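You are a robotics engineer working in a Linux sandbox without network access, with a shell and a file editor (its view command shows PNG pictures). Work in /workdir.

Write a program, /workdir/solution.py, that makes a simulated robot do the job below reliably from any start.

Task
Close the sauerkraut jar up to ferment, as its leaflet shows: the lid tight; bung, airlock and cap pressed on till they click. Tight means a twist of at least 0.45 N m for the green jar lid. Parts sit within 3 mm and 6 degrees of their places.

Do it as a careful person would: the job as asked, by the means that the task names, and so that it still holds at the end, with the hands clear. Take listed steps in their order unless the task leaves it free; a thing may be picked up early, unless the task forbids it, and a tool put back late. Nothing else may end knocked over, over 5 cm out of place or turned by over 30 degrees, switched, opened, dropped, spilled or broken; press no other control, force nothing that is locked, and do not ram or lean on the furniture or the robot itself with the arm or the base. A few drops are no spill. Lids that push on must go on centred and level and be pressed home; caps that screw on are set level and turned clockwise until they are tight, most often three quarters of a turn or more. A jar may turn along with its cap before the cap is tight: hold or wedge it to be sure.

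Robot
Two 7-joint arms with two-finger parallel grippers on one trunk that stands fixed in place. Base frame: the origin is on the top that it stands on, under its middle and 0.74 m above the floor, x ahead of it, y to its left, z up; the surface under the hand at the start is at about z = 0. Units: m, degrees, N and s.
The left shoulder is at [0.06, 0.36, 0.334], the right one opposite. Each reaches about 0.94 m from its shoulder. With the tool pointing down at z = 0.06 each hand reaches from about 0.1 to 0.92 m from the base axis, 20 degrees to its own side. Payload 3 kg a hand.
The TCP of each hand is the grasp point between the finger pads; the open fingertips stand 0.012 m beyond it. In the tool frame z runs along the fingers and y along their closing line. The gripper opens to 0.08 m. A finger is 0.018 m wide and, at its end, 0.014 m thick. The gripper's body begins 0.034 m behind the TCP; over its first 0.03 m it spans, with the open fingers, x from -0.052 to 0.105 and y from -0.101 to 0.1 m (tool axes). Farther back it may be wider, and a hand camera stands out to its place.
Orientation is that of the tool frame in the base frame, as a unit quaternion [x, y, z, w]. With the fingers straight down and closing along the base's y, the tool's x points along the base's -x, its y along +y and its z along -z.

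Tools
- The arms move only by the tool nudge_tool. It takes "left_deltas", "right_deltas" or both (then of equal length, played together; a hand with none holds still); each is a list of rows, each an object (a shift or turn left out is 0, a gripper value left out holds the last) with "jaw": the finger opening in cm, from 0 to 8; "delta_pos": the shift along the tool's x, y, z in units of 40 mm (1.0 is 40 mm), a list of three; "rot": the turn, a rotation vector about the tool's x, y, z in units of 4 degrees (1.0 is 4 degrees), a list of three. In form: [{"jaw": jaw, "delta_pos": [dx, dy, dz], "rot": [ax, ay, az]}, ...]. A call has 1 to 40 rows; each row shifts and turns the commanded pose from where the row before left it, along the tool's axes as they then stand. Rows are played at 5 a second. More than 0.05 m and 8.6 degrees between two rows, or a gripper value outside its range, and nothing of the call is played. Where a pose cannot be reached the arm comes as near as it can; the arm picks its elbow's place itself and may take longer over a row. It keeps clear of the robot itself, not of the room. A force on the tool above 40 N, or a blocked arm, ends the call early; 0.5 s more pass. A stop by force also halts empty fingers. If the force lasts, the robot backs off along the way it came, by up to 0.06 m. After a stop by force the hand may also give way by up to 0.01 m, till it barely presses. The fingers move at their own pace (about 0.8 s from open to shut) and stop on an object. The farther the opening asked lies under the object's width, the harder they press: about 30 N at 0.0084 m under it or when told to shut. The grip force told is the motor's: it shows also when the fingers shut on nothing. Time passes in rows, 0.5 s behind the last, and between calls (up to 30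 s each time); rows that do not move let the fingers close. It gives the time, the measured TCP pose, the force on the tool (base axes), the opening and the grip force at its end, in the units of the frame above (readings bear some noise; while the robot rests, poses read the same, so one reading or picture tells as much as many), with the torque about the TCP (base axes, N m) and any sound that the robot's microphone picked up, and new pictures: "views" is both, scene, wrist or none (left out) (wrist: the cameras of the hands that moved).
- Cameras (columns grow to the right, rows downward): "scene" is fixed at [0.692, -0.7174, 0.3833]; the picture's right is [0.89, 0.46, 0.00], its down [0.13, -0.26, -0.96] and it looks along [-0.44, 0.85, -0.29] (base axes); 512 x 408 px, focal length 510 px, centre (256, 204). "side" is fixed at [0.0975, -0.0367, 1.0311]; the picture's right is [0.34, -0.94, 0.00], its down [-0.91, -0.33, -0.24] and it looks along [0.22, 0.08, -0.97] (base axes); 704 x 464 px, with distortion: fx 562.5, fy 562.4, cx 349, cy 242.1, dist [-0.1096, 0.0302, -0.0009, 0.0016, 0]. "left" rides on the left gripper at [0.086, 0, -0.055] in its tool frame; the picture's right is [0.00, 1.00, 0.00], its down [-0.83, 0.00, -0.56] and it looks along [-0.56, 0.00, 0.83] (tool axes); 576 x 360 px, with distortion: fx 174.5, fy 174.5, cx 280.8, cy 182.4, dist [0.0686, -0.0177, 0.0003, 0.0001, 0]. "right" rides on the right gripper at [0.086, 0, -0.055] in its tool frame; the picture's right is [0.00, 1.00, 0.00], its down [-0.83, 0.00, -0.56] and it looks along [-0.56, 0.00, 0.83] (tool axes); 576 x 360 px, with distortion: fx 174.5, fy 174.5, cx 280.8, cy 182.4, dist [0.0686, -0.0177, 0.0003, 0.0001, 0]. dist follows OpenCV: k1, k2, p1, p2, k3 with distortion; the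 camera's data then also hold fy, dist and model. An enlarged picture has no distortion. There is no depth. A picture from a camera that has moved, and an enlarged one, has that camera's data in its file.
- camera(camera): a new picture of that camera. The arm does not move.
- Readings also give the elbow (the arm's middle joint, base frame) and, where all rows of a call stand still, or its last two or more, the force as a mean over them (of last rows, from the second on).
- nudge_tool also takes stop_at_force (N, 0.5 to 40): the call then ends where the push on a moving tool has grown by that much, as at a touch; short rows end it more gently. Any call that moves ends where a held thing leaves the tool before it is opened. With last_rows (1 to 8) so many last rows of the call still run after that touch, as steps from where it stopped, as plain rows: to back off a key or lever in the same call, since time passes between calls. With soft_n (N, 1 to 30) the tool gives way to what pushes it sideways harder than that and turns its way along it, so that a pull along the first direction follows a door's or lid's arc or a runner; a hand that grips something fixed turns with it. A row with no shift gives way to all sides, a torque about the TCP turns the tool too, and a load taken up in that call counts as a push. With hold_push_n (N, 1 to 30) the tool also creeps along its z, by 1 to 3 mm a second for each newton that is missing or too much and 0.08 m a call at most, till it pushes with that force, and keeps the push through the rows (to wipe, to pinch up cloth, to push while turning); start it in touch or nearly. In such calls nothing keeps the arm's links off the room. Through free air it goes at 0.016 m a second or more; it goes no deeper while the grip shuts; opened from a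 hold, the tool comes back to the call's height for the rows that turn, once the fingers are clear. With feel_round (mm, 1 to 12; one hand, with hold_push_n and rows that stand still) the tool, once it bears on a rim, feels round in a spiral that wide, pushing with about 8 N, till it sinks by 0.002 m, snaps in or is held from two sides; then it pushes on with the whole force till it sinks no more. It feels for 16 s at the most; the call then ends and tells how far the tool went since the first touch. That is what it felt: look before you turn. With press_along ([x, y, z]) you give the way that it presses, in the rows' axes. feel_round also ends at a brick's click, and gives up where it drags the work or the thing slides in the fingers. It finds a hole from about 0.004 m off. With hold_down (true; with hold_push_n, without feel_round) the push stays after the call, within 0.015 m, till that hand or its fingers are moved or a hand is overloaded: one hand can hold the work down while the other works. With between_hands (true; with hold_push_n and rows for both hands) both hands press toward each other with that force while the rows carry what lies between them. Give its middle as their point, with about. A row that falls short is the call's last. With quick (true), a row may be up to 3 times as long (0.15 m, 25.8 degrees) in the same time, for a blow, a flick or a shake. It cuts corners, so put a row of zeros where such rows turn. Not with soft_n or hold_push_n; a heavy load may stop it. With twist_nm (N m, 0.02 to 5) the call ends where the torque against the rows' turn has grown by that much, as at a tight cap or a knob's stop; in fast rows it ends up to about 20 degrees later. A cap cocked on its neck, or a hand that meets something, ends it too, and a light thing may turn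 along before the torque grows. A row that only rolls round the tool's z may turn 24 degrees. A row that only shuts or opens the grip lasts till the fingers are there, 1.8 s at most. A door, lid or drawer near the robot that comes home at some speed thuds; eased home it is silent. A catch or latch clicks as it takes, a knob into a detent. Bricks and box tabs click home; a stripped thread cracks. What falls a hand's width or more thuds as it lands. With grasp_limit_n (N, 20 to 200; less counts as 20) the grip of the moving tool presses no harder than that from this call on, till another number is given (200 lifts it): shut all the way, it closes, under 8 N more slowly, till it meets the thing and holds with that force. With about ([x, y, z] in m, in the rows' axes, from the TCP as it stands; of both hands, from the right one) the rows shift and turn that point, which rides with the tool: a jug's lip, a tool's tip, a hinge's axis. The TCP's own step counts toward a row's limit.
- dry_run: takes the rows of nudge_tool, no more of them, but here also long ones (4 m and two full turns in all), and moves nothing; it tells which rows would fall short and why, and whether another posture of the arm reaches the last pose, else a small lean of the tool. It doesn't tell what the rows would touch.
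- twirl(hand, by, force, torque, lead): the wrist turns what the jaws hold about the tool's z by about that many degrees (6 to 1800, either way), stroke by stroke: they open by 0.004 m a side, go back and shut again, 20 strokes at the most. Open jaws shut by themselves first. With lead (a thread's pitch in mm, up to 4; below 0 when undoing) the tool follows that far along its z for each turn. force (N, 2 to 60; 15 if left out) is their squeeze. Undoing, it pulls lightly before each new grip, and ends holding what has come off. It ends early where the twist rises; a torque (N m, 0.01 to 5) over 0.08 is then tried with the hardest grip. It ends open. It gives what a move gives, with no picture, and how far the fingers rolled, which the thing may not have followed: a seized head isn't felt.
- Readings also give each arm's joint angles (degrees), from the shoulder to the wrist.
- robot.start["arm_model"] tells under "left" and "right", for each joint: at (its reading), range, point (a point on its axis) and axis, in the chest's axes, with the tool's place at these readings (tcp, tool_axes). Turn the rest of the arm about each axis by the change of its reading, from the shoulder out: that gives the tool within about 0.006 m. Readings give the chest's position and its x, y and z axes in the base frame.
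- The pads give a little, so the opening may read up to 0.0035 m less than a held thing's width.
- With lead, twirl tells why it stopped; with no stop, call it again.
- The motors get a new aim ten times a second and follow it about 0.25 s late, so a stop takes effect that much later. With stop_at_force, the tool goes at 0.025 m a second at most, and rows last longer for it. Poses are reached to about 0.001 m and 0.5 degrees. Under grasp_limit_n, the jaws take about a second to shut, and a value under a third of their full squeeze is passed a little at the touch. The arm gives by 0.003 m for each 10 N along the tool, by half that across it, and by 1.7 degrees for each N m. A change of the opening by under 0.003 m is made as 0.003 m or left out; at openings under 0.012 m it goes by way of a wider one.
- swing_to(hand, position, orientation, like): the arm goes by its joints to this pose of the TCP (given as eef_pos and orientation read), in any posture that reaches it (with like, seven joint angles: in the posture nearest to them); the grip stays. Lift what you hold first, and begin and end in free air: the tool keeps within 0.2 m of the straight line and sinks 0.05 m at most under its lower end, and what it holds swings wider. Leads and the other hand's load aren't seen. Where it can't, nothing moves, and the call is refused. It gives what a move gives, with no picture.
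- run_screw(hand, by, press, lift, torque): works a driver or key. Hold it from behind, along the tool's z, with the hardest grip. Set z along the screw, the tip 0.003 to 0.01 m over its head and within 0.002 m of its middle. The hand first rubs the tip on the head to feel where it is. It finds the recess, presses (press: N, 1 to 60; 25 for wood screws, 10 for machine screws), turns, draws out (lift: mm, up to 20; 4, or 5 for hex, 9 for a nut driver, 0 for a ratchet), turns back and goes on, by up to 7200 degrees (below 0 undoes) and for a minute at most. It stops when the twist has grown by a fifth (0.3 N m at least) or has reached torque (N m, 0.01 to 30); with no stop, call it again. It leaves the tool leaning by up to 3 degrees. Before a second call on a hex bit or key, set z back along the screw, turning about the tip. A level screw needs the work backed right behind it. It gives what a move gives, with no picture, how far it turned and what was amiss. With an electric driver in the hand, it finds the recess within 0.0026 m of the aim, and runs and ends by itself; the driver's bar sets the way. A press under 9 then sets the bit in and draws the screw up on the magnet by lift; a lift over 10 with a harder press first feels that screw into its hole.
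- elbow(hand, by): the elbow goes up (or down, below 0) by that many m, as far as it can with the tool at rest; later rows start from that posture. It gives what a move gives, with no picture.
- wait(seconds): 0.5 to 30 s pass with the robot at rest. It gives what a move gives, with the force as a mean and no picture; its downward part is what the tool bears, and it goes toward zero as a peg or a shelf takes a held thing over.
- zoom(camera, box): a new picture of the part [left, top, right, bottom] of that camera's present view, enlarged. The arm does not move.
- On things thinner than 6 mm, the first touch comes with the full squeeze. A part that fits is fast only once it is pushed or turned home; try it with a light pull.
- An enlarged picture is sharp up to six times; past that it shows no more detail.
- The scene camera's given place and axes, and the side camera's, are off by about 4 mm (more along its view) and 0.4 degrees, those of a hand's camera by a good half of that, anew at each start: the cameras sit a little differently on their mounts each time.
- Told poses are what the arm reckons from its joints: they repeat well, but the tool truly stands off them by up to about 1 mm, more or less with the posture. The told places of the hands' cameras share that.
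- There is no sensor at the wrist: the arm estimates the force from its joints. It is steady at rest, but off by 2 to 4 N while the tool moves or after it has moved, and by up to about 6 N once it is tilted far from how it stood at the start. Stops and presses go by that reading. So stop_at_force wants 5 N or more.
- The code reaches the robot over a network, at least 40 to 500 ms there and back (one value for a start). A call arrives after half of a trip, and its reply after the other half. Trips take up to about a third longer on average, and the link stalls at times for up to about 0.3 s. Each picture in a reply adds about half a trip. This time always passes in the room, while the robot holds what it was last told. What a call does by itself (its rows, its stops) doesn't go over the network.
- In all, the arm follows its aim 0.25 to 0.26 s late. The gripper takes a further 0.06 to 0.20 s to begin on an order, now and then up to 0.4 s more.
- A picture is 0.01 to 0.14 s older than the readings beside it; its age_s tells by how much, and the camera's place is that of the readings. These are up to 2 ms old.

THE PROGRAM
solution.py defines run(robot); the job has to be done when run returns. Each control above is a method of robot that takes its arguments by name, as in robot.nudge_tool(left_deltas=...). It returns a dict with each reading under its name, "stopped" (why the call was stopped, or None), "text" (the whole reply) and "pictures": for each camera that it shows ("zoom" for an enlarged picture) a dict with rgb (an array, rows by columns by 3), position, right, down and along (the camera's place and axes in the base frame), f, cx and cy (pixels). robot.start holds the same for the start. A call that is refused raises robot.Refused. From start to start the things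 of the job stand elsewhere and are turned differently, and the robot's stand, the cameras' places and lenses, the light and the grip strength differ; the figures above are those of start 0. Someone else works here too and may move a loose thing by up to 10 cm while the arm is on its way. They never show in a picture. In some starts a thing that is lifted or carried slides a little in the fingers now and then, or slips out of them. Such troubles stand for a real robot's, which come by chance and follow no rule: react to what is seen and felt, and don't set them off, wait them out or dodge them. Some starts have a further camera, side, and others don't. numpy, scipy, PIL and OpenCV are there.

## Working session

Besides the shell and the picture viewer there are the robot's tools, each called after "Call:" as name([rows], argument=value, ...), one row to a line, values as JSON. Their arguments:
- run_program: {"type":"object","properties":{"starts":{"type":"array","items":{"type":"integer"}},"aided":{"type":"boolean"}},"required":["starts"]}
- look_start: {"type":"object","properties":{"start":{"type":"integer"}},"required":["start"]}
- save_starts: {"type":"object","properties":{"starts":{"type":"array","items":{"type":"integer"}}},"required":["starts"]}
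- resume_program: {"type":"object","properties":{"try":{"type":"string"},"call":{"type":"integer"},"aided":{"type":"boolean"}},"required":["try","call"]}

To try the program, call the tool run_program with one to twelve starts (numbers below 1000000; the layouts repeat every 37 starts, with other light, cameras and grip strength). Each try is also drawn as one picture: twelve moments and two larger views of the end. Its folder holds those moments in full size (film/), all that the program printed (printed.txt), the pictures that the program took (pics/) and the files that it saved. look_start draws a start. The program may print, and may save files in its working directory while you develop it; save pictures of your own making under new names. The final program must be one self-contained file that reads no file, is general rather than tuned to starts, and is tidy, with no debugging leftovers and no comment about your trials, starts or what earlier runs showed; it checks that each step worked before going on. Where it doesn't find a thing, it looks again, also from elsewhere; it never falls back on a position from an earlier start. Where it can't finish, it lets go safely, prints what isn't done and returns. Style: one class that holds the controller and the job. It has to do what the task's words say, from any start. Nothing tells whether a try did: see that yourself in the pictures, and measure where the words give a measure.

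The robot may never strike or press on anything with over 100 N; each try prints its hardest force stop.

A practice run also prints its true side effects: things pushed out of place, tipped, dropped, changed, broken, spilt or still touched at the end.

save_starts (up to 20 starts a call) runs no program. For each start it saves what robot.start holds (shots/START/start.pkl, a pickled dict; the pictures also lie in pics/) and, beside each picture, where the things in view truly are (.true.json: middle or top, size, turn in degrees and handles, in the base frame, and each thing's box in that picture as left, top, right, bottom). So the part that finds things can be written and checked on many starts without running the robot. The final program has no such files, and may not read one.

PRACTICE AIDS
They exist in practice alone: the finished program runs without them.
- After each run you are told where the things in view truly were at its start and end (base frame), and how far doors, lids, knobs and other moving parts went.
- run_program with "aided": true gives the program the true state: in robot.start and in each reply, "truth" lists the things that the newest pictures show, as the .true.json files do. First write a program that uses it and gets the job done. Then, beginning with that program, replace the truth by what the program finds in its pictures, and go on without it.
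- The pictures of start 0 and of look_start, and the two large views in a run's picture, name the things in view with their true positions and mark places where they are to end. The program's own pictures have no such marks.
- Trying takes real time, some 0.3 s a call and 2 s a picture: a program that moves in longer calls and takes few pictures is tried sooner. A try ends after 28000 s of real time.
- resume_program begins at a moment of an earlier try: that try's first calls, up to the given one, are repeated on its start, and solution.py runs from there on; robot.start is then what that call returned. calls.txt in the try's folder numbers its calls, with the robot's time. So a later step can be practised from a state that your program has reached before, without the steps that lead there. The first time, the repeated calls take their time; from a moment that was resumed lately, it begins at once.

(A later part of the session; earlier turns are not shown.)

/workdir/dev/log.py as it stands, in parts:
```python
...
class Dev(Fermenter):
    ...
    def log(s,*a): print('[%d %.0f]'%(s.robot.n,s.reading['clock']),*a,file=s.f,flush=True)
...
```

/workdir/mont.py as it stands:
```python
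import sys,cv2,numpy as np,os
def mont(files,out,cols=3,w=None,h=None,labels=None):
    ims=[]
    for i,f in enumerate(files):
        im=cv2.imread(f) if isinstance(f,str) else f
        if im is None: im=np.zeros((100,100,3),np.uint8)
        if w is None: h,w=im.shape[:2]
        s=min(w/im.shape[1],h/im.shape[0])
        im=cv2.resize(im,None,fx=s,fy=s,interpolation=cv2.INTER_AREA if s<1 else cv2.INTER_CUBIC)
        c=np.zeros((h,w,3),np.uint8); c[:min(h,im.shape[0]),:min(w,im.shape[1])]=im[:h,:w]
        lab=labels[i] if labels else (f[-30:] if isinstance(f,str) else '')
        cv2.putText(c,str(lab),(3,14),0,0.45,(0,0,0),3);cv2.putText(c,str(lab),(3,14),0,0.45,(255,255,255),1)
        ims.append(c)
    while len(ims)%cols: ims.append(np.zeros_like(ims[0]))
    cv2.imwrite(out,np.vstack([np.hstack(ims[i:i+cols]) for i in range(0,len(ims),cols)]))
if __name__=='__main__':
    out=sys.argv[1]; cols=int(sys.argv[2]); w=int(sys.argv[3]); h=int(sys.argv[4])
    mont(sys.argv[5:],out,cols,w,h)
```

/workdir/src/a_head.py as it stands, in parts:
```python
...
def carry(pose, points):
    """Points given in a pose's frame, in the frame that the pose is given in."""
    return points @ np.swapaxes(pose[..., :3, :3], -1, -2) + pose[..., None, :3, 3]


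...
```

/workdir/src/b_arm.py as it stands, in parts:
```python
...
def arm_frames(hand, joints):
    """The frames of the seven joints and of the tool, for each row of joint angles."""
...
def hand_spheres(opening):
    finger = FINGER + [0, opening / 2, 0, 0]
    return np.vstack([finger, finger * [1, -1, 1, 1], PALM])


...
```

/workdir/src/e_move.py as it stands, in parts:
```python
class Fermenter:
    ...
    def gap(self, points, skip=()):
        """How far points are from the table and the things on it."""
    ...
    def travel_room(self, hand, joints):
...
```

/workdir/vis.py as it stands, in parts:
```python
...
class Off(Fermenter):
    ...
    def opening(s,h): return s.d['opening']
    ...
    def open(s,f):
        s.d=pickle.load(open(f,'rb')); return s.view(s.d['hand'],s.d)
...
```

```bash
cd /workdir; sed -i 's#runs/${1:-}\* |#runs/${1:-}* 2>/dev/null |#' lg; cat > lg <<'E'
#!/bin/bash
# lg [run prefix] : prints a log compactly
d=$(ls -d /workdir/runs/${1:-}* | tail -1); [ -d /workdir/runs/$1 ] && d=/workdir/runs/$1; echo $d; grep -v ' search ' $d/log.txt | sed 's/nudge_tool//; s/.press_along[^]]*]//; s/ hand): the force on the tool changed.*mu[ch ]* / F /; s/(left\|(right//; s/ \[\] / /' | cut -c1-${2:-250}
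E
./lg 052_start1 200 | grep -v " v[0-9]" | head -120
```

```text
/workdir/runs/052_start1
[29 26] === add guard
[37 43] take guard left tcp [-3.   0.2 34.6] tilt -60 open 0.024 [ 12.6   3.9 -24.5 161.9  -0.4  74.3  -2. ]
[46 58] held 0.0111 30.3
[50 62]   in hand moved [ 0.9  0.7 -0.3] [ 0.1 -0.1  0.1]
[53 71]     left {'stop_at_force': 6} stopped in row 25  F F [ 1.4 -1.  -1.1] T [0.37, 0.0, 0.04] at [286.1  53.2 115.3]
[53 71] * let go [0.8 1.8 0.3]
[60 79] * off seat guard True [0.5 0.2 0.2]
[60 79] now guard [-1  0 98] t0
[60 79] === add weight
[64 85] take weight right tcp [-0.  0. 24.] tilt 0 open 0.038 [ 53.6  31.3  20.9 113.8 -16.9  37.6 -38. ]
[75 109] held 0.0252 37.5
[79 113]   in hand moved [-0.9  0.3  0.5] [-0.2  0.5  0. ]
[83 122]     right {'stop_at_force': 6} stopped in row 22  F F [ 2.5  1.1 -0.1] T [-0.31, 0.34, -0.01] at [285.   52.5 112.6]
[86 130]     right {'stop_at_force': 6} stopped in row 23  F F [ 3.3 -0.3 -1.6] T [-0.18, 0.49, -0.02] at [285.   52.8 112.4]
[89 138]     right {'stop_at_force': 6} stopped in row 23  F F [ 0.8  0.7 -0.2] T [-0.33, 0.13, 0.1] at [286.7  52.3 112.3]
[89 138] * TROUBLE Trouble('the weight does not go down to its seat') 
[90 140] === add weight
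[93 142]   in hand moved [0.7 0.  3.3] [ 0.6  0.5 -0. ]
[97 151]     right {'stop_at_force': 6} stopped in row 24  F F [ 1.6  0.9 -0.9] T [-0.12, 0.21, 0.07] at [286.3  51.1 112.2]
[97 151] * let go [1.3 0.5 0.3]
[104 157] * off seat weight True [0.6 0.5 0.6]
[104 157] now guard [ 1  0 97] t0 weight [ 1 -1 98] t0
[104 157] === add seal
[110 168] take seal left tcp [-36.8 -19.5  12. ] tilt 0 open 0.0205 [  -7.    -1.8  -10.5  168.5   21.5   16.4 -128. ]
[118 181] held 0.0076 36.8
[121 184]   in hand moved [1.  0.9 2.8] [-2.2  0.3  0. ]
[125 188]     left {'stop_at_force': 6} stopped in row 5  F F [ 0.7 -0.2  0.3] T [0.26, -0.15, 0.16] at [300.1  15.6 130.5]
[125 188] * let go [0.5 6.2 0.1]
[132 194] * off seat seal True [2.2 6.  0.8]
[142 206] !! GUARD [ 2. -1.]
[142 207] * press [-1.4  0.  25.5] 0.3
[145 210] now guard [ 1 -1 97] t0 weight [ 2 -2 98] t0 seal [ -2   0 117] t0
[145 210] === add lid
[148 213] take lid left tcp [-0.   0.  34.4] tilt 0 open 0.0592 [  18.8   -7.3    2.2  168.7    0.6   18.5 -104. ]
[156 227] held 0.047 36.9
[160 230]   in hand moved [-0.1  0.1  0.4] [-0.  -0.4 -0. ]
[164 236]     left {'stop_at_force': 6} stopped in row 10  F F [-0.5  0.4 -0.6] T [0.06, -0.21, 0.03] at [284.   53.5 147.6]
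[164 236] * let go [0.7 7.9 0.1]
[171 242] * off seat lid True [0.1 6.8 0.3]
[172 242] * grip lid 540 jar 57 rel 149
[184 262] * off seat lid True [0.1 3.1 0.9]
[185 262] * grip lid 270 jar 57 rel 59
[191 272] !! GUARD [ 2. -3.]
[197 284] * off seat lid True [ 0.1 -0.4  1.1]
[198 284] * grip lid 8 jar 48 rel 313
[222 311]     left {} stopped in row 2  hand): the force on the tool passed its limit a F [1.3 1.6 3.6] T [0.47, 0.41, 0.0] at [284.9  52.3 139.2]
[223 311] * TWIST False 12 8/26/1 13/26/2 12/27/2 9/22/1 0/26/0 -1/27/2 7/22/1 4/25/1 13/28/2 17/17/3 5/25/1 0/25/1 z 139.2 jar 47 rel 330
[230 316] * off seat lid True [ 0.3 -0.8  0. ]
[231 316] * grip lid 8 jar 47 rel 330
[249 335] * TWIST True 7 23/29/5 45/25/0 50/25/1 37/28/2 43/24/2 62/28/1 75/29/2 z 139.2 jar 47 rel 335
[256 341] * off seat lid True [ 0.1 -1.4  0. ]
[256 341] now guard [ 2 -2 97] t0 weight [ 2 -3 98] t0 lid [  0   0 123] t0
[256 341] === add bung
[260 349] take bung right tcp [-0.  0. 25.] tilt 0 open 0.0378 [ 58.1   0.5 -36.8 163.8   0.4  15.6  40. ]
[268 364] held 0.0193 11.0
[271 368]   in hand moved [ 0.3  0.2 -0.4] [-0.2  0.2  0. ]
[275 373]     right {'stop_at_force': 6} stopped in row 5  F F [0.6 0.  0.5] T [-0.07, -0.01, 0.07] at [283.4  52.4 164.7]
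[275 373] * let go [ 0.6 11.3  0.3]
[282 379] * off seat bung True [ 0.6 11.   0.1]
[291 391]     right {}  ['heard: snap'] F [ 1.7  3.4 14.4] T [-0.26, 0.0, 0.01] at [284.   52.1 166.2]
[291 391] * press [ 1.7  3.4 14.4] 0.5
[294 395] now guard [ 2 -3 97] t0 weight [ 2 -3 98] t0 bung [  0   0 142] t0
[294 395] === add body
[300 403] take body right tcp [-0.   0.  49.5] tilt -90 open 0.047799999999999995 [ 57.9   2.3 -18.1 160.8   2.4  17.   10. ]
[309 416] held 0.0342 18.4
[313 422]   in hand moved [-0.7  0.3 -0.2] [ 0.  -1.6 -0.2]
[316 429]     right {'stop_at_force': 6} stopped in row 16  F F [-0.9  5.7  0.4] T [-0.03, -0.03, 0.31] at [283.8  51.5 184.6]
[316 429] * let go [0.4 0.1 0.3]
[324 437] * off seat body True [0.2 1.1 0.4]
[330 446]     right {}  ['heard: snap'] F [-0.9  0.1 19.8] T [-0.18, 0.57, -0.04] at [283.4  52.  221. ]
[330 446] * press [-0.9  0.1 19.8] -0.6
[333 450] now guard [ 2 -3 97] t0 weight [ 2 -3 98] t0 body [  0   0 172] t0
[333 450] === add bell
[337 454] take bell right tcp [-0.  0. 37.] tilt 0 open 0.033 [ 50.8  -7.9   1.3 168.7  -0.1  19.1 -14. ]
[345 468] * TROUBLE Trouble('the bell has slipped out of the fingers') 
[346 468] !! MOVED bell [0.264, -0.099, 0.097] 0 -> [0.264, -0.099, 0.027] 0
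[346 469] === add bell
[349 472] take bell right tcp [-0.  0. 37.] tilt 0 open 0.033 [ 52.5  -7.9  -0.7 168.6  -0.8  19.3  22. ]
[357 486] held 0.0204 17.9
[361 490]   in hand moved [-0.4  0.2  0.6] [-0.3  0.2 -0. ]
[365 497] * let go [ 0.2 20.2  0.5]
[372 503] * off seat bell True [ 1.1 -0.1  1.8]
[372 503] * bell [ 0.1 -0.  -0.1] true [ 0.  0. 10.] 0
[372 503] * bell [ 0.1 -0.  -0.1] true [ 0.  0. 10.] 0
[372 503] now guard [ 2 -3 97] t0 weight [ 2 -3 98] t0 bell [  0   0 182] t0
[372 503] === add cap
[377 511] take cap right tcp [-2.  -2.2 17. ] tilt 45 open 0.054000000000000006 [  64.7   -5.8  -17.9  167.6  -10.8   47.7 -164. ]
[385 525] held 0.0409 17.7
[389 530]   in hand moved [-0.5  0.8 -0.3] [-0.4 -0.3  0.4]
[393 536]     right {'stop_at_force': 6} stopped in row 9  F F [-0.1  1.3  1.1] T [-0.35, 0.13, 0.24] at [287.2  54.  217.9]
[393 536] * let go [0.2 1.5 0.3]
[400 542] * off seat cap True [0.9 0.1 0.5]
[405 550]     right {}  ['heard: snap'] F [ 0.7 -1.2 14.5] T [-0.35, 0.31, -0.04] at [283.9  53.4 224.9]
[405 550] * press [ 0.7 -1.2 14.5] -1.1
[408 554] now guard [ 2 -3 97] t0 weight [ 2 -3 98] t0 cap [  0   0 207] t0
[411 560] FINAL guard [ 2 -3 97] t0 weight [ 2 -3 98] t0 seal [ -1   0 117] t0 lid [  0   0 123] t0 bung [  0   0 141] t0 body [  0   0 172] t0 bell [  0   0 182] t0 cap [  0   0 207] t0
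```

```bash
cd /workdir; ./lg 052_start2 200 | grep -v " v[0-9]" | head -120
```

```text
/workdir/runs/052_start2
[31 28] === add guard
[36 41] take guard left tcp [ 2.9 -0.7 36.6] tilt 45 open 0.024 [ -13.    -7.   -14.9  167.2   16.8   62.8 -170. ]
[44 56] held 0.0112 22.1
[47 59]   in hand moved [ 0.1 -0.4  0.2] [ 0.1 -0.2 -0.1]
[51 69]     left {'stop_at_force': 6} stopped in row 27  F F [ 2.2 -0.1  0.8] T [0.06, 0.18, 0.21] at [251.8  60.7 116.6]
[51 69] * let go [ 0.7 -0.4  0.1]
[58 76] * off seat guard True [0.6 0.1 0.2]
[58 76] now guard [ 0 -1 98] t0
[58 76] === add weight
[61 80] take weight right tcp [ 0. -0. 24.] tilt 0 open 0.038 [ 53.2  31.1  21.5 114.1 -17.2  37.8 -80. ]
[73 108] held 0.0255 27.0
[76 112]   in hand moved [-1.6  0.3  0. ] [-0.5  0.2  0. ]
[80 121]     right {'stop_at_force': 6} stopped in row 24  F F [-1.8  1.2  2.1] T [-0.27, -0.31, 0.12] at [250.   63.4 108.3]
[80 121] * let go [1.3 0.6 0.4]
[87 128] * off seat weight True [0.8 0.5 0.3]
[87 128] now guard [ 1  0 97] t0 weight [ 1  1 98] t0
[87 128] === add seal
[92 137] take seal left tcp [41.2 -5.5 12. ] tilt 0 open 0.0205 [ -22.5   10.2   10.4  149.9   13.3   23.1 -122. ]
[94 140] !! MOVED seal [0.433, 0.446, 0.011] 8 -> [0.483, 0.491, 0.006] 0
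[96 144] * TROUBLE Trouble('the seal is not where it was') 
[96 144] === add seal
[107 157] take seal left tcp [ 4.8 41.3 14. ] tilt 0 open 0.0205 [-13.6  14.5  -7.5 144.6   4.9  21.3 -32. ]
[115 170] held 0.0075 26.6
[118 174]   in hand moved [0.1 0.9 0.3] [-0.1 -0.2 -0. ]
[122 179]     left {'stop_at_force': 6} stopped in row 6  F F [1.3 0.2 2. ] T [0.11, 0.23, 0.06] at [289.4  56.7 130.6]
[122 179] * let go [0.3 5.7 0.2]
[129 186] * off seat seal True [1.  5.7 0.6]
[141 201] * press [-1.2  1.9 27.8] 0.4
[144 205] now guard [ 1  0 97] t0 weight [ 1  1 98] t0 seal [  0   0 117] t0
[144 205] === add lid
[148 210] take lid left tcp [-0.   0.  36.5] tilt 30 open 0.0592 [  24.9   -5.4  -24.6  162.1   31.5   45.5 -152. ]
[156 225] held 0.0463 27.6
[160 228]   in hand moved [ 1.1 -0.2  0.5] [-0.  -0.2  0. ]
[164 232] !! MOVED guard [0.251, 0.063, 0.097] 0 -> [0.251, 0.059, 0.097] 0
[164 232] !! MOVED weight [0.251, 0.064, 0.098] 0 -> [0.251, 0.058, 0.098] 0
[164 232] !! MOVED body [0.26, -0.01, 0.018] 90 -> [0.259, -0.023, 0.018] 90
[164 232] !! GUARD [ 2. -3.]
[164 235]     left {'stop_at_force': 6} stopped in row 10  F F [ 2.  -2.6  0.4] T [0.17, -0.06, -0.03] at [249.4  62.  149.6]
[164 235] * let go [0.9 6.7 0.1]
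[171 241] * off seat lid True [0.1 7.1 0.1]
[172 241] * grip lid 540 jar 72 rel 22
[184 263] * off seat lid True [0.1 3.  0.2]
[185 263] * grip lid 272 jar 71 rel 289
[197 285] * off seat lid True [ 0.  -0.7  0.2]
[198 285] * grip lid 14 jar 71 rel 187
[210 299] * off seat lid True [ 0.2 -1.5  0.4]
[211 299] * grip lid 0 jar 70 rel 200
[231 321] * TWIST True 11 1/23/2 1/23/2 9/19/2 21/23/3 14/25/1 13/27/1 20/22/2 52/25/3 61/25/1 62/25/1 64/25/1 z 139.1 jar 68 rel 208
[238 328] * off seat lid True [ 0.1 -1.5  0.2]
[238 328] now guard [ 2 -3 97] t0 weight [ 2 -4 98] t0 lid [  0   0 123] t0
[238 328] === add bung
[243 338] take bung right tcp [-0.  0. 25.] tilt 0 open 0.0378 [ 23.5  11.9  16.5 146.6  -9.6  22.   -2. ]
[251 355] held 0.02 8.2
[254 358]   in hand moved [ 0.9 -0.3 -0.2] [-0.6  1.2 -0. ]
[258 364]     right {'stop_at_force': 6} stopped in row 5  F F [-1.4  0.6 -1.4] T [0.0, -0.2, 0.15] at [247.3  61.5 164.7]
[258 364] * let go [ 0.2 11.1  0.2]
[265 370] * off seat bung True [ 0.7 11.4  0.7]
[274 383]     right {}  ['heard: snap'] F [ 0.3  3.2 15. ] T [-0.1, -0.31, 0.26] at [246.6  60.9 166.4]
[274 383] * press [ 0.3  3.2 15. ] 0.7
[277 387] now guard [ 2 -3 97] t0 weight [ 2 -4 98] t0 bung [  0   0 142] t1
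[277 387] === add body
[281 392] take body right tcp [ 0. -0. 67.] tilt 45 open 0.047799999999999995 [ 40.   20.4   3.3 133.7  34.4  63.9  22. ]
[284 399]    swing_to right {'hand': 'right'} stopped  hand): the force on the tool passed its limit at 41 N ( F [ 0.2 -1.7  1. ] T [0.23, 0.08, 0.18] at [296.5 -26.7  95.5]
[284 399] * TROUBLE Trouble('stopped  hand): the force on the tool passed its limit at 41 N (the readings are from after the stop); the commanded pose is now the measured one') 
[285 399] !! MOVED guard [0.25, 0.058, 0.097] 0 -> [0.246, 0.061, 0.097] 0
[285 399] !! MOVED weight [0.25, 0.057, 0.098] 0 -> [0.246, 0.06, 0.098] 0
[285 399] !! GUARD [-1. -1.]
[285 401] === add body
[289 406] take body right tcp [ 0. -0. 67.] tilt 45 open 0.047799999999999995 [  2.2  26.3  40.1 135.   18.2  57.5  34. ]
[292 412] !! MOVED jar [0.247, 0.062, 0.059] 0 -> [0.241, 0.067, 0.059] 0
[292 412] !! MOVED guard [0.246, 0.061, 0.097] 0 -> [0.241, 0.065, 0.097] 0
[292 412] !! MOVED weight [0.246, 0.06, 0.098] 0 -> [0.241, 0.063, 0.098] 0
[299 425] held 0.0348 16.1
[305 433]   in hand moved [ 0.3  0.4 -1. ] [-0.2 -0.1  0.2]
[309 441]     right {'stop_at_force': 6} stopped in row 16  F F [-0.6  1.   0.2] T [0.06, 0.05, 0.23] at [239.8  66.5 202.2]
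[309 441] * let go [0.2 1.  0.2]
[316 447] * off seat body True [0.1 1.6 0.2]
[322 457]     right {}  ['heard: snap'] F [ 0.   0.3 15.4] T [-0.23, -0.14, 0.18] at [240.5  65.7 220.7]
[322 457] * press [ 0.   0.3 15.4] -0.9
[325 461] now guard [ 0 -2 97] t0 weight [ 0 -4 98] t0 body [  0   0 172] t0
[325 461] === add bell
[328 464] take bell left tcp [-0. -0. 37.] tilt 0 open 0.033 [ 36.8  25.2  28.4 123.3 -20.4  36.   10. ]
[339 489] held 0.0203 16.5
[342 493]   in hand moved [-0.4  0.  -0.1] [0.2 0.1 0. ]
[346 501] * let go [ 0.5 22.   0.2]
[353 507] * off seat bell True [ 0.4 -0.2  0.9]
[353 507] * bell [-0.1 -0.1 -0.2] true [ 0.  0. 10.] 0
[353 507] * bell [-0.1 -0.1 -0.2] true [ 0.  0. 10.] 0
[353 507] now guard [ 0 -2 97] t0 weight [ 0 -4 98] t0 bell [  0   0 182] t0
[353 507] === add cap
[359 518] take cap left tcp [-0. -0. 14.] tilt 0 open 0.054000000000000006 [ 51.1  32.7  22.1 113.7 -19.8  37.3 -44. ]
[371 546] held 0.0411 16.0
[374 550]   in hand moved [-0.4  0.1 -0.3] [ 0.4 -0.2  0. ]
[378 556]     left {'stop_at_force': 6} stopped in row 10  F F [ 1.8 -0.7  0.4] T [0.08, 0.14, -0.03] at [240.7  66.3 215.3]
[378 556] * let go [0.9 0.8 0.2]
[385 562] * off seat cap True [0.6 0.7 0.3]
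[389 568] !! GUARD [ 0. -3.]
[391 572]     left {}  ['heard: snap'] F [ 1.6  3.2 23.8] T [0.27, 0.03, 0.05] at [241.1  67.  225.4]
[391 572] * press [ 1.6  3.2 23.8] -0.6
[394 576] now guard [ 0 -3 97] t0 weight [ 0 -4 98] t0 cap [  0   0 207] t0
[397 580] FINAL guard [ 0 -3 97] t0 weight [ 0 -4 98] t0 seal [  0   0 117] t0 lid [  0   0 123] t0 bung [  0   0 141] t0 body [  0   0 172] t0 bell [  0   0 182] t0 cap [  0   0 207] t0
```

```bash
cd /workdir; for d in runs/0[3-5]*; do if grep -q "GUARD\|FINAL" $d/log.txt 2>/dev/null; then echo "$d: $(grep -h 'GUARD' $d/log.txt | sed 's/.*GUARD//' | tr -d '\n' | cut -c1-200) | $(grep -h FINAL $d/log.txt | cut -c1-80)"; fi; done
```

```text
runs/031_start0:  [ 3. -2.] | [254 364] FINAL guard [ 2 -1 97] t0 weight [ 3 -1 98] t0 seal [ -1   0 117] t0 l
runs/032_start0:  [ 3. -2.] | [224 311] FINAL guard [ 2 -3 97] t0 weight [ 2 -3 98] t0 lid [  0   0 123] t0 bu
runs/033_start0:  [ 3. -2.] [ 1. -3.] [-1. -3.] | [356 427] FINAL guard [-2 -3 97] t0 weight [-2 -4 98] t0 lid [  0   0 123] t0 bu
runs/034_start0:  [ 3. -2.] | [241 332] FINAL guard [ 2 -2 97] t0 weight [ 2 -2 98] t0 lid [  0   0 124] t0 bu
runs/035_start0:  [ 3. -2.] | [243 334] FINAL guard [ 2 -3 97] t0 weight [ 2 -3 98] t0 lid [  0   0 124] t0 bu
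runs/036_start0:  [ 3. -2.] | [237 325] FINAL guard [ 3 -2 97] t0 weight [ 3 -2 98] t0 lid [  0   0 124] t0 bu
runs/037_start0:  [ 3. -2.] | [277 367] FINAL guard [ 2 -3 97] t0 weight [ 2 -3 98] t0 lid [  0   0 123] t0 bu
runs/038_start0:  [ 3. -2.] | [212 296] FINAL guard [ 2 -2 97] t0 weight [ 3 -2 98] t0 lid [  0   0 123] t0 bu
runs/039_start0:  | [97 123] FINAL guard [ 24 392  23] t8 weight [-31 250  24] t0 seal [178 349  12]
runs/040_start0:  | [129 162] FINAL guard [ 25 393  23] t8 weight [-30 251  24] t0 seal [179 350  12
runs/041_start0:  [ 3. -2.] | [248 340] FINAL guard [ 2 -3 97] t0 weight [ 3 -3 98] t0 seal [  1  -1 117] t0 l
runs/042_start0:  [ 3. -2.] | [246 333] FINAL guard [ 2 -3 98] t0 weight [ 3 -3 99] t0 lid [  0   0 124] t0 bu
runs/043_start0:  [ 1. -2.] | [241 324] FINAL guard [ 0 -2 97] t0 weight [ 1 -2 98] t0 seal [  0   1 117] t0 l
runs/044_start0:  [ 3. -2.] | [194 271] FINAL guard [ 3 -2 97] t0 weight [ 3 -2 98] t0 lid [  0   0 124] t0 bu
runs/045_start0:  [ 3. -2.] | [254 354] FINAL guard [ 3 -2 97] t0 weight [ 3 -2 98] t0 lid [  0   0 123] t0 bu
runs/046_start1:  [-2.  0.] [0. 1.] | [636 816] FINAL guard [ 0  0 97] t0 weight [-1 -1 98] t0 seal [ -1  -1 117] t0 l
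runs/046_start3:  | [805 1111] FINAL guard [-1  0 97] t0 weight [-1  0 98] t0 seal [ -1  -1 117] t0 
runs/046_start4:  | [429 598] FINAL guard [ 0  0 97] t0 weight [-1 -1 98] t0 seal [ -1   0 117] t0 l
runs/047_start1:  | [206 273] FINAL guard [ 0  0 97] t0 weight [ 1  0 98] t0 seal [  0   0 117] t0 l
runs/049_start1:  | [216 280] FINAL weight [ 0 -1 98] t0 lid [  0   0 124] t0 bung [ 109 -282   13] 
runs/050_start1:  | [217 285] FINAL weight [ 0 -1 98] t0 lid [  0   0 123] t0 bung [ 109 -285   13] 
runs/051_start3:  | [407 532] FINAL guard [-1  0 97] t0 weight [-1  0 98] t0 seal [ -1  -1 117] t0 l
runs/052_start1:  [ 2. -1.] [ 2. -3.] | [411 560] FINAL guard [ 2 -3 97] t0 weight [ 2 -3 98] t0 seal [ -1   0 117] t0 l
runs/052_start11:  [-1. -2.] | [330 544] FINAL guard [ 0 -1 97] t0 weight [-1 -1 98] t0 seal [  0   0 117] t0 l
runs/052_start2:  [ 2. -3.] [-1. -1.] [ 0. -3.] | [397 580] FINAL guard [ 0 -3 97] t0 weight [ 0 -4 98] t0 seal [  0   0 117] t0 l
runs/052_start21:  | [240 502] FINAL guard [ 0  0 97] t0 weight [ 1 -1 98] t0 seal [  0   1 117] t0 l
```

```bash
cd /workdir; ./lg 052_start21 200 | grep -v " v[0-9]" | head -60; cat runs/052_start21/printed.txt | head; ls runs/052_start21 | head -30; cat start0/pics/000_scene.true.json 2>/dev/null | head -50; ls shots | head -50
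```

```text
/workdir/runs/052_start21
[32 41] === add guard
[37 58] take guard left tcp [-0.  -0.  26.9] tilt 30 open 0.024 [  16.7  -10.6   -5.   170.    -5.7   50.4 -182. ]
[45 77] held 0.0112 29.9
[48 80]   in hand moved [ 0.2 -0.3  0.2] [ 0.1 -0.  -0.1]
[52 93]     left {'stop_at_force': 6} stopped in row 26  F F [0.3 1.1 0.6] T [-0.17, -0.1, 0.21] at [325.1  -3.  107.4]
[52 93] * let go [1.3 0.1 0.1]
[59 102] * off seat guard True [1.  0.2 0.2]
[59 102] now guard [ 1 -1 98] t0
[59 102] === add weight
[62 108] take weight right tcp [ 0.  0. 24.] tilt 0 open 0.038 [ 48.2  26.   23.6 124.1 -42.4  33.9 -32. ]
[73 136] held 0.0255 34.9
[76 140]   in hand moved [-2.  -0.1 -0.3] [-0.5 -0.2 -0. ]
[80 152]     right {'stop_at_force': 6} stopped in row 23  F F [ 0.1 -0.4  0.3] T [0.1, 0.08, 0.13] at [325.6  -4.  108.3]
[80 152] * let go [0.6 0.8 0.3]
[87 160] * off seat weight True [0.4 0.4 0.5]
[87 160] now guard [ 1 -1 97] t0 weight [ 2 -1 98] t0
[87 160] === add seal
[92 171] take seal left tcp [ 38.5 -15.7  14. ] tilt 0 open 0.0205 [  1.7   5.3  -2.9 157.1   1.3  17.7 -38. ]
[100 187] held 0.0076 35.0
[103 192]   in hand moved [-0.3  0.6  0.7] [-2.   0.5 -0. ]
[107 200]     left {'stop_at_force': 6} stopped in row 5  F F [-2.3  1.1  1. ] T [-0.01, -0.49, 0.09] at [361.  -19.6 130.5]
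[107 200] * let go [0.4 6.1 0.1]
[114 209] * off seat seal True [0.8 5.9 0.8]
[126 230] * press [ 0.1  0.4 26.7] 0.2
[129 235] now guard [ 1 -1 97] t0 weight [ 2 -1 98] t0 seal [  0   0 117] t0
[129 235] === add lid
[132 239] take lid left tcp [ 0.   0.  34.4] tilt 0 open 0.0592 [ 19.    5.3   6.8 151.4  -1.4  23.5 -56. ]
[140 257] held 0.0473 35.4
[144 262]   in hand moved [0.6 0.3 0.2] [ 0.1 -0.1  0. ]
[148 271]     left {'stop_at_force': 6} stopped in row 10  F F [-5.1  0.6 -0.8] T [-0.1, -0.86, 0.16] at [323.7  -2.4 147.7]
[148 271] * let go [0.3 7.7 0.2]
[155 278] * off seat lid True [0.  6.8 0.5]
[156 278] * grip lid 540 jar 117 rel 236
[168 305] * off seat lid True [0.2 3.2 0.6]
[169 305] * grip lid 270 jar 117 rel 146
[181 336] * off seat lid True [0.2 0.  0.6]
[182 336] * grip lid 0 jar 112 rel 52
[203 370] * TWIST True 10 32/25/4 28/29/5 27/22/0 26/26/1 29/23/0 29/26/2 49/27/2 58/22/0 57/26/1 88/27/1 z 140.3 jar 112 rel 61
[210 379] * off seat lid True [ 0.1 -0.7  0.2]
[210 379] now guard [ 0  0 97] t0 weight [ 1 -1 98] t0 lid [  0   0 124] t0
[210 379] === add bung
[216 394] * LAY ANEW bung
[216 394] * TROUBLE Trouble('the bung cannot be gripped as it lies') 
[216 394] === add bung
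[219 407] * LAY ANEW bung
[219 407] * TROUBLE Trouble('the bung cannot be gripped as it lies') 
[219 407] === add bung
[222 420] * LAY ANEW bung
[222 420] * TROUBLE Trouble('the bung cannot be gripped as it lies') 
[222 420] === add bung
[225 434] * LAY ANEW bung
[225 434] * TROUBLE Trouble('the bung cannot be gripped as it lies') 
[225 434] === add bung
[228 447] * LAY ANEW bung
[228 447] * TROUBLE Trouble('the bung cannot be gripped as it lies') 
[228 447] === add bung
[231 459] * LAY ANEW bung
[231 459] * TROUBLE Trouble('the bung cannot be gripped as it lies') 
[231 459] === add bung
Not done: bung, body, bell, cap; the bung cannot be gripped as it lies.
['the bung cannot be gripped as it lies', 'the bung cannot be gripped as it lies', 'the bung cannot be gripped as it lies', 'the bung cannot be gripped as it lies', 'the bung cannot be gripped as it lies', 'the bung cannot be gripped as it lies', 'the bung cannot be gripped as it lies', 'the bung cannot be gripped as it lies']
calls.txt
film
film.png
log.txt
pics
printed.txt
s032_add_guard.pkl
s037_take_guard.pkl
s059_add_weight.pkl
s062_take_weight.pkl
s087_add_seal.pkl
s092_take_seal.pkl
s129_add_lid.pkl
s132_take_lid.pkl
s210_add_bung.pkl
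s216_add_bung.pkl
s219_add_bung.pkl
s222_add_bung.pkl
s225_add_bung.pkl
s228_add_bung.pkl
s231_add_bung.pkl
s234_add_bung.pkl
solution.py
swings.txt
v000.pkl
v001.pkl
v002.pkl
v003.pkl
v004.pkl
v005.pkl
0
1
10
11
12
13
14
15
16
17
18
19
2
20
21
22
23
24
25
26
27
28
29
3
30
31
32
33
34
35
36
4
5
6
7
8
9
```

```bash
cd /workdir; ./lg 052_start2 200 | sed -n '/277 387/,/305 433/p'; grep -n "^28[0-9]\|^29[0-9]" runs/052_start2/swings.txt; sed -n '282,294p' runs/052_start2/calls.txt | cut -c1-260; cat ov.py; ls runs/052_start2/film
```

```text
[277 387] now guard [ 2 -3 97] t0 weight [ 2 -4 98] t0 bung [  0   0 142] t1
[277 387] === add body
[281 392] v66 inspect body OK sup 0.78 fill 0.79 at [258.7 -23.4  17.9] tilt 89.8 err [-0.3 -0.4 -0.1] 90 0.9s
[281 392] take body right tcp [ 0. -0. 67.] tilt 45 open 0.047799999999999995 [ 40.   20.4   3.3 133.7  34.4  63.9  22. ]
[284 399]    swing_to right {'hand': 'right'} stopped  hand): the force on the tool passed its limit at 41 N ( F [ 0.2 -1.7  1. ] T [0.23, 0.08, 0.18] at [296.5 -26.7  95.5]
[284 399] * TROUBLE Trouble('stopped  hand): the force on the tool passed its limit at 41 N (the readings are from after the stop); the commanded pose is now the measured one') 
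[285 399] !! MOVED guard [0.25, 0.058, 0.097] 0 -> [0.246, 0.061, 0.097] 0
[285 399] !! MOVED weight [0.25, 0.057, 0.098] 0 -> [0.246, 0.06, 0.098] 0
[285 399] !! GUARD [-1. -1.]
[285 401] === add body
[289 406] v67 inspect body OK sup 0.80 fill 0.82 at [258.3 -23.7  17.7] tilt 89.8 err [-0.7 -0.7 -0.3] 90 0.9s
[289 406] take body right tcp [ 0. -0. 67.] tilt 45 open 0.047799999999999995 [  2.2  26.3  40.1 135.   18.2  57.5  34. ]
[292 412] !! MOVED jar [0.247, 0.062, 0.059] 0 -> [0.241, 0.067, 0.059] 0
[292 412] !! MOVED guard [0.246, 0.061, 0.097] 0 -> [0.241, 0.065, 0.097] 0
[292 412] !! MOVED weight [0.246, 0.06, 0.098] 0 -> [0.241, 0.063, 0.098] 0
[294 415] v68 take body OK sup 0.90 fill 0.82 at [258.1 -23.2  18.3] tilt 90.6 err [-0.9 -0.2  0.3] 90 0.1s
[299 425] held 0.0348 16.1
[305 433] v69 check_load body OK sup 0.76 fill 0.60 at [248.1  60.8 220.2] tilt 0.5 err [ 0.1 -0.2 -0.8] 1 0.3s
44:282 right [ 48.    3.8   1.7 148.7  14.6  35.6 -49.4] [ 49.7   3.9   0.  148.6  14.5  35.7 -48.9]
45:283 right [ 42.9   6.4   0.8 139.7  23.8  50.6 -14. ] [ 46.5   6.5  -2.8 139.5  24.3  50.9 -14. ]
46:284 right [ 40.   20.4   3.3 133.7  34.4  63.9  22. ] [ 41.9  18.4   1.5 134.4  33.4  62.3  16.6]
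47:286 right [ 48.5   4.7   0.4 147.2  18.3  44.8 -32.2] [ 42.4   4.7   6.4 147.2  17.6  44.6 -31.7]
48:287 right [ 55.5   0.7  -0.7 159.3   5.9  19.8 -86. ] [ 43.3   0.9  11.5 159.    5.2  20.1 -85.7]
49:290 right [ 23.2   9.8  21.3 149.6  11.5  32.6 -37.1] [ 23.6   9.8  20.8 149.6  12.2  32.5 -37.6]
50:291 right [  3.1  18.7  31.1 140.1  17.7  45.   11.4] [  3.7  18.7  30.5 140.1  18.2  45.   11.1]
51:292 right [  2.2  26.3  40.1 135.   18.2  57.5  34. ] [  3.4  26.   38.9 134.8  18.7  57.7  34.1]
282 395.7 s swing_to
283 397.3 s swing_to
284 399.0 s swing_to
285 400.6 s nudge_tool
286 402.8 s swing_to
287 404.9 s swing_to
288 406.0 s wait
289 406.1 s zoom
290 410.4 s swing_to
291 412.3 s swing_to
292 413.7 s swing_to
293 414.8 s wait
294 414.9 s zoom
# ov.py RUN:v[,v..] ... : overlays the recorded (or best) fit
from vis import *
ims=[];L=[]
for a in sys.argv[1:]:
    run,vs=a.split(':')
    for n in vs.split(','):
        o=Off(); f=glob.glob('runs/%s/v%03d.pkl'%(run.replace('_','_start'),int(n)))[0]; d=pickle.load(open(f,'rb')); o.__dict__.update(d['state']); v=o.open(f)
        if 'name' in d:
            b=o.best_fit(v,d['name'],d['guesses'],d['slack']); P,T=o.edges(v,d['name'],b[0])
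            off,cl=nearest_edges(v,P,T,2)[2:] if len(P) else (np.zeros(0),)*2
            ims.append(draw(v,P,np.minimum(cl*2,1)*np.exp(-(off/2)**2))); L.append('%s %s %s %s s%.2f f%.2f'%(run,n,d['by'],d['name'],*b[1:]))
        else: ims.append(draw(v,np.zeros((0,3)))); L.append(run+' '+n)
mont(ims,'m.png',3 if len(ims)>4 else 2,576,358,L)
00_0s.png
01_33s.png
02_56s.png
03_92s.png
04_121s.png
05_170s.png
06_214s.png
07_280s.png
08_322s.png
09_447s.png
10_527s.png
11_581s.png
```

```bash
cd /workdir; cat vis.py | head -40; cat > t20.py <<'E'
from vis import *
d=pickle.load(open('runs/052_start2/s281_take_body.pkl','rb')); o=Off(); o.__dict__.update({k:v for k,v in d.items()})
print({k:(v[:3,3]*1000).round() for k,v in o.poses.items()}); print(o.opening('right'))
for a,b in (([46.5,6.5,-2.8,139.5,24.3,50.9,-14.],[40,20.4,3.3,133.7,34.4,63.9,22]),([3.7,18.7,30.5,140.1,18.2,45,11.1],[3.4,26,38.9,134.8,18.7,57.7,34.1])):
  for q in np.linspace(a,b,11):
    f=arm_frames('right',q); sp=hand_spheres(0.08); P=carry(f[:,7],sp[:,:3])[0]; g=o.gap(P)-sp[:,3]; i=g.argmin()
    print(q.round(),(f[0,7,:3,3]*1000).round(),'room %.1f'%(1000*o.travel_room('right',q[None])[0]),sp[i]*1000,(P[i]*1000).round())
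E
python t20.py
```

```text
import glob,pickle,sys,time,os
exec(''.join(open('/workdir/src/'+f).read() for f in sorted(os.listdir('/workdir/src'))))
sys.path.insert(0,'/workdir')
from mont import mont
np.set_printoptions(precision=2,suppress=True,linewidth=170)
NAMES={'jar':'sauerkraut jar','guard':'cabbage guard','weight':'stoneware weight','seal':'jar seal','lid':'green jar lid','bung':'rubber bung','body':'airlock body','bell':'airlock bell','cap':'airlock cap','large board':'jar parts board','small board':'airlock board','leaflet':'fermenting jar leaflet'}
class Off(Fermenter):
    def __init__(s):
        Fermenter.__init__(s,SimpleNamespace(start={'pictures':{}})); s.unseen_height=0
    def tool(s,h): return s.d['tool']
    def opening(s,h): return s.d['opening']
    def joints(s,h): return s.d['joints'][h]
    def open(s,f):
        s.d=pickle.load(open(f,'rb')); return s.view(s.d['hand'],s.d)
def draw(view,pts,sup=None,im=None,z=1):
    im=cv2.resize(np.uint8(view.rgb[:,:,::-1]),None,fx=z,fy=z,interpolation=cv2.INTER_CUBIC) if im is None else im
    for i,p in enumerate(project(view,pts)[0]):
        c=(255,0,255) if sup is None or len(sup)!=len(pts) else ((0,255,0) if sup[i]>0.5 else (255,0,0))
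        cv2.circle(im,tuple(np.int32(np.clip((p+0.5)*z-0.5,-9999,9999)*16)),16,c,-1,cv2.LINE_AA,4)
    return im
def truth_poses(d,name):
    t=d['truth'].get(NAMES[name]); sh=SHAPES[name]; c=np.array(t['centre'])
    heads=[0] if t['tilt'] in(0,180) else np.arange(0,360,15 if t['tilt']>45 else 45)
    return [shift(c)@turn(Z,a)@turn(Y,t['tilt'])@shift(-Z*sh.height/2) for a in heads]
def best_fit(o,v,name,guesses,slack=(.003,)*3+(5,5,5),reaches=(14,7,3)):
    sh=SHAPES[name]; mid=Z*sh.height/2
    R=[fit_edges(v,lambda p:o.edges(v,name,p),g,mid,np.array(slack),reaches) for g in guesses]
    return max(R,key=lambda r:(r[1]-0.4).sum())
def finger_mount(run,hand):
    f=glob.glob(run+'/v%s_fingers.pkl'%('00' if hand=='right' else '13'))[0]
    o=Off(); v=o.open(f); T=o.d['tool']; P,D=pad_edges(o.d['opening'])
    p,sup=fit_edges(v,lambda p:(carry(p,P),D@p[:3,:3].T),T,np.zeros(3),[.005]*3+[.01]*3,(24,12,6,3))
    return local(T,p[:3,3])
def crop(im,v,c,rad,z):
    p,dp=project(v,c); r=rad*v.focal/dp*z; p=p*z
    M=np.array([[200/r,0,200-p[0]*200/r],[0,200/r,200-p[1]*200/r]]); return cv2.warpAffine(im,M,(400,400),flags=cv2.INTER_AREA)
class Snap(Fermenter):
    def __init__(s,f):
        d=pickle.load(open(glob.glob(f)[0],'rb')); Fermenter.__init__(s,SimpleNamespace(start=dict(d['reading'],pictures=d['lens']))); s.__dict__.update(d)
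{'leaflet': array([578.,  27.,  -1.]), 'jar': array([248.,  61.,  -0.]), 'cap': array([ 236., -224.,    8.]), 'bell': array([ 292., -157.,   10.]), 'body': array([221., -20.,  18.]), 'small board': array([ 295., -146.,   -1.]), 'stand': array([ 335., -191.,    9.]), 'large board': array([333., 295.,  -1.]), 'guard': array([248.,  60.,  80.]), 'weight': array([248.,  61.,  84.]), 'seal': array([249.,  61., 111.]), 'lid': array([248.,  61., 105.]), 'bung': array([247.,  62., 129.])}Traceback (most recent call last):
  File "/workdir/t20.py", line 3, in <module>
    print({k:(v[:3,3]*1000).round() for k,v in o.poses.items()}); print(o.opening('right'))
                                                                        ~~~~~~~~~^^^^^^^^^
  File "/workdir/vis.py", line 11, in opening
    def opening(s,h): return s.d['opening']
                             ^^^
AttributeError: 'Off' object has no attribute 'd'
```

```bash
cd /workdir; python ov.py 052_2:66,68
```

```text
(no output)
```

```bash
cd /workdir; sed -i "s#^d=pickle.*#o=Snap('runs/052_start2/s281_take_body.pkl')#" t20.py; python t20.py
```

```text
{'leaflet': array([578.,  27.,  -1.]), 'jar': array([248.,  61.,  -0.]), 'cap': array([ 236., -224.,    8.]), 'bell': array([ 292., -157.,   10.]), 'body': array([221., -20.,  18.]), 'small board': array([ 295., -146.,   -1.]), 'stand': array([ 335., -191.,    9.]), 'large board': array([333., 295.,  -1.]), 'guard': array([248.,  60.,  80.]), 'weight': array([248.,  61.,  84.]), 'seal': array([249.,  61., 111.]), 'lid': array([248.,  61., 105.]), 'bung': array([247.,  62., 129.])}
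0.0798
[ 46.   6.  -3. 140.  24.  51. -14.] [343. -30. 148.] room 43.7 [-7. 52. 10.  2.] [315.  14. 152.]
[ 46.   8.  -2. 139.  25.  52. -10.] [339. -31. 141.] room 36.3 [-7. 52. 10.  2.] [313.  16. 145.]
[ 45.   9.  -2. 138.  26.  54.  -7.] [333. -31. 134.] room 27.5 [ 0. 52. 10.  2.] [306.  14. 139.]
[ 45.  11.  -1. 138.  27.  55.  -3.] [328. -31. 127.] room 19.8 [ 7. 52. 10.  2.] [298.  13. 135.]
[ 44.  12.  -0. 137.  28.  56.   0.] [323. -30. 121.] room 14.2 [ 7. 52. 10.  2.] [296.  15. 128.]
[ 43.  13.   0. 137.  29.  57.   4.] [317. -30. 115.] room 10.8 [ 7. 52. 10.  2.] [294.  18. 121.]
[ 43.  15.   1. 136.  30.  59.   8.] [311. -29. 109.] room 7.5 [ 7. 52. 10.  2.] [291.  20. 114.]
[ 42.  16.   1. 135.  31.  60.  11.] [306. -29. 103.] room 4.3 [ 7. 52. 10.  2.] [289.  22. 107.]
[ 41.  18.   2. 135.  32.  61.  15.] [300. -28.  98.] room 4.1 [ 7. 52. 10.  2.] [286.  24. 100.]
[ 41.  19.   3. 134.  33.  63.  18.] [294. -27.  93.] room -2.5 [ 7. 52. 10.  2.] [283.  25.  93.]
[ 40.  20.   3. 134.  34.  64.  22.] [288. -26.  88.] room -3.8 [ 0. 52. 10.  2.] [285.  26.  81.]
[  4.  19.  30. 140.  18.  45.  11.] [365. -81.  80.] room 20.2 [ -7. -52.  10.   2.] [ 371. -130.   58.]
[  4.  19.  31. 140.  18.  46.  13.] [358. -75.  80.] room 19.8 [ -7. -52.  10.   2.] [ 362. -124.   58.]
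[  4.  20.  32. 139.  18.  48.  16.] [350. -69.  80.] room 19.7 [ -7. -52.  10.   2.] [ 353. -118.   59.]
[  4.  21.  33. 139.  18.  49.  18.] [343. -63.  80.] room 19.8 [ -7. -52.  10.   2.] [ 344. -113.   60.]
[  4.  22.  34. 138.  18.  50.  20.] [335. -58.  80.] room 20.2 [ 7. 52. 10.  2.] [323.  -6.  83.]
[  4.  22.  35. 137.  18.  51.  23.] [327. -52.  81.] room 20.8 [ 7. 52. 10.  2.] [317.   0.  83.]
[  4.  23.  36. 137.  18.  53.  25.] [320. -46.  82.] room 21.7 [ 7. 52. 10.  2.] [310.   6.  83.]
[  3.  24.  36. 136.  19.  54.  27.] [312. -41.  83.] room 18.0 [ 7. 52. 10.  2.] [303.  12.  83.]
[  3.  25.  37. 136.  19.  55.  30.] [304. -36.  84.] room 9.3 [ 7. 52. 10.  2.] [296.  17.  84.]
[  3.  25.  38. 135.  19.  56.  32.] [297. -31.  86.] room 0.5 [ 7. 52. 10.  2.] [289.  22.  84.]
[  3.  26.  39. 135.  19.  58.  34.] [289. -26.  88.] room -4.5 [ 0. 52. 10.  2.] [287.  27.  80.]
```

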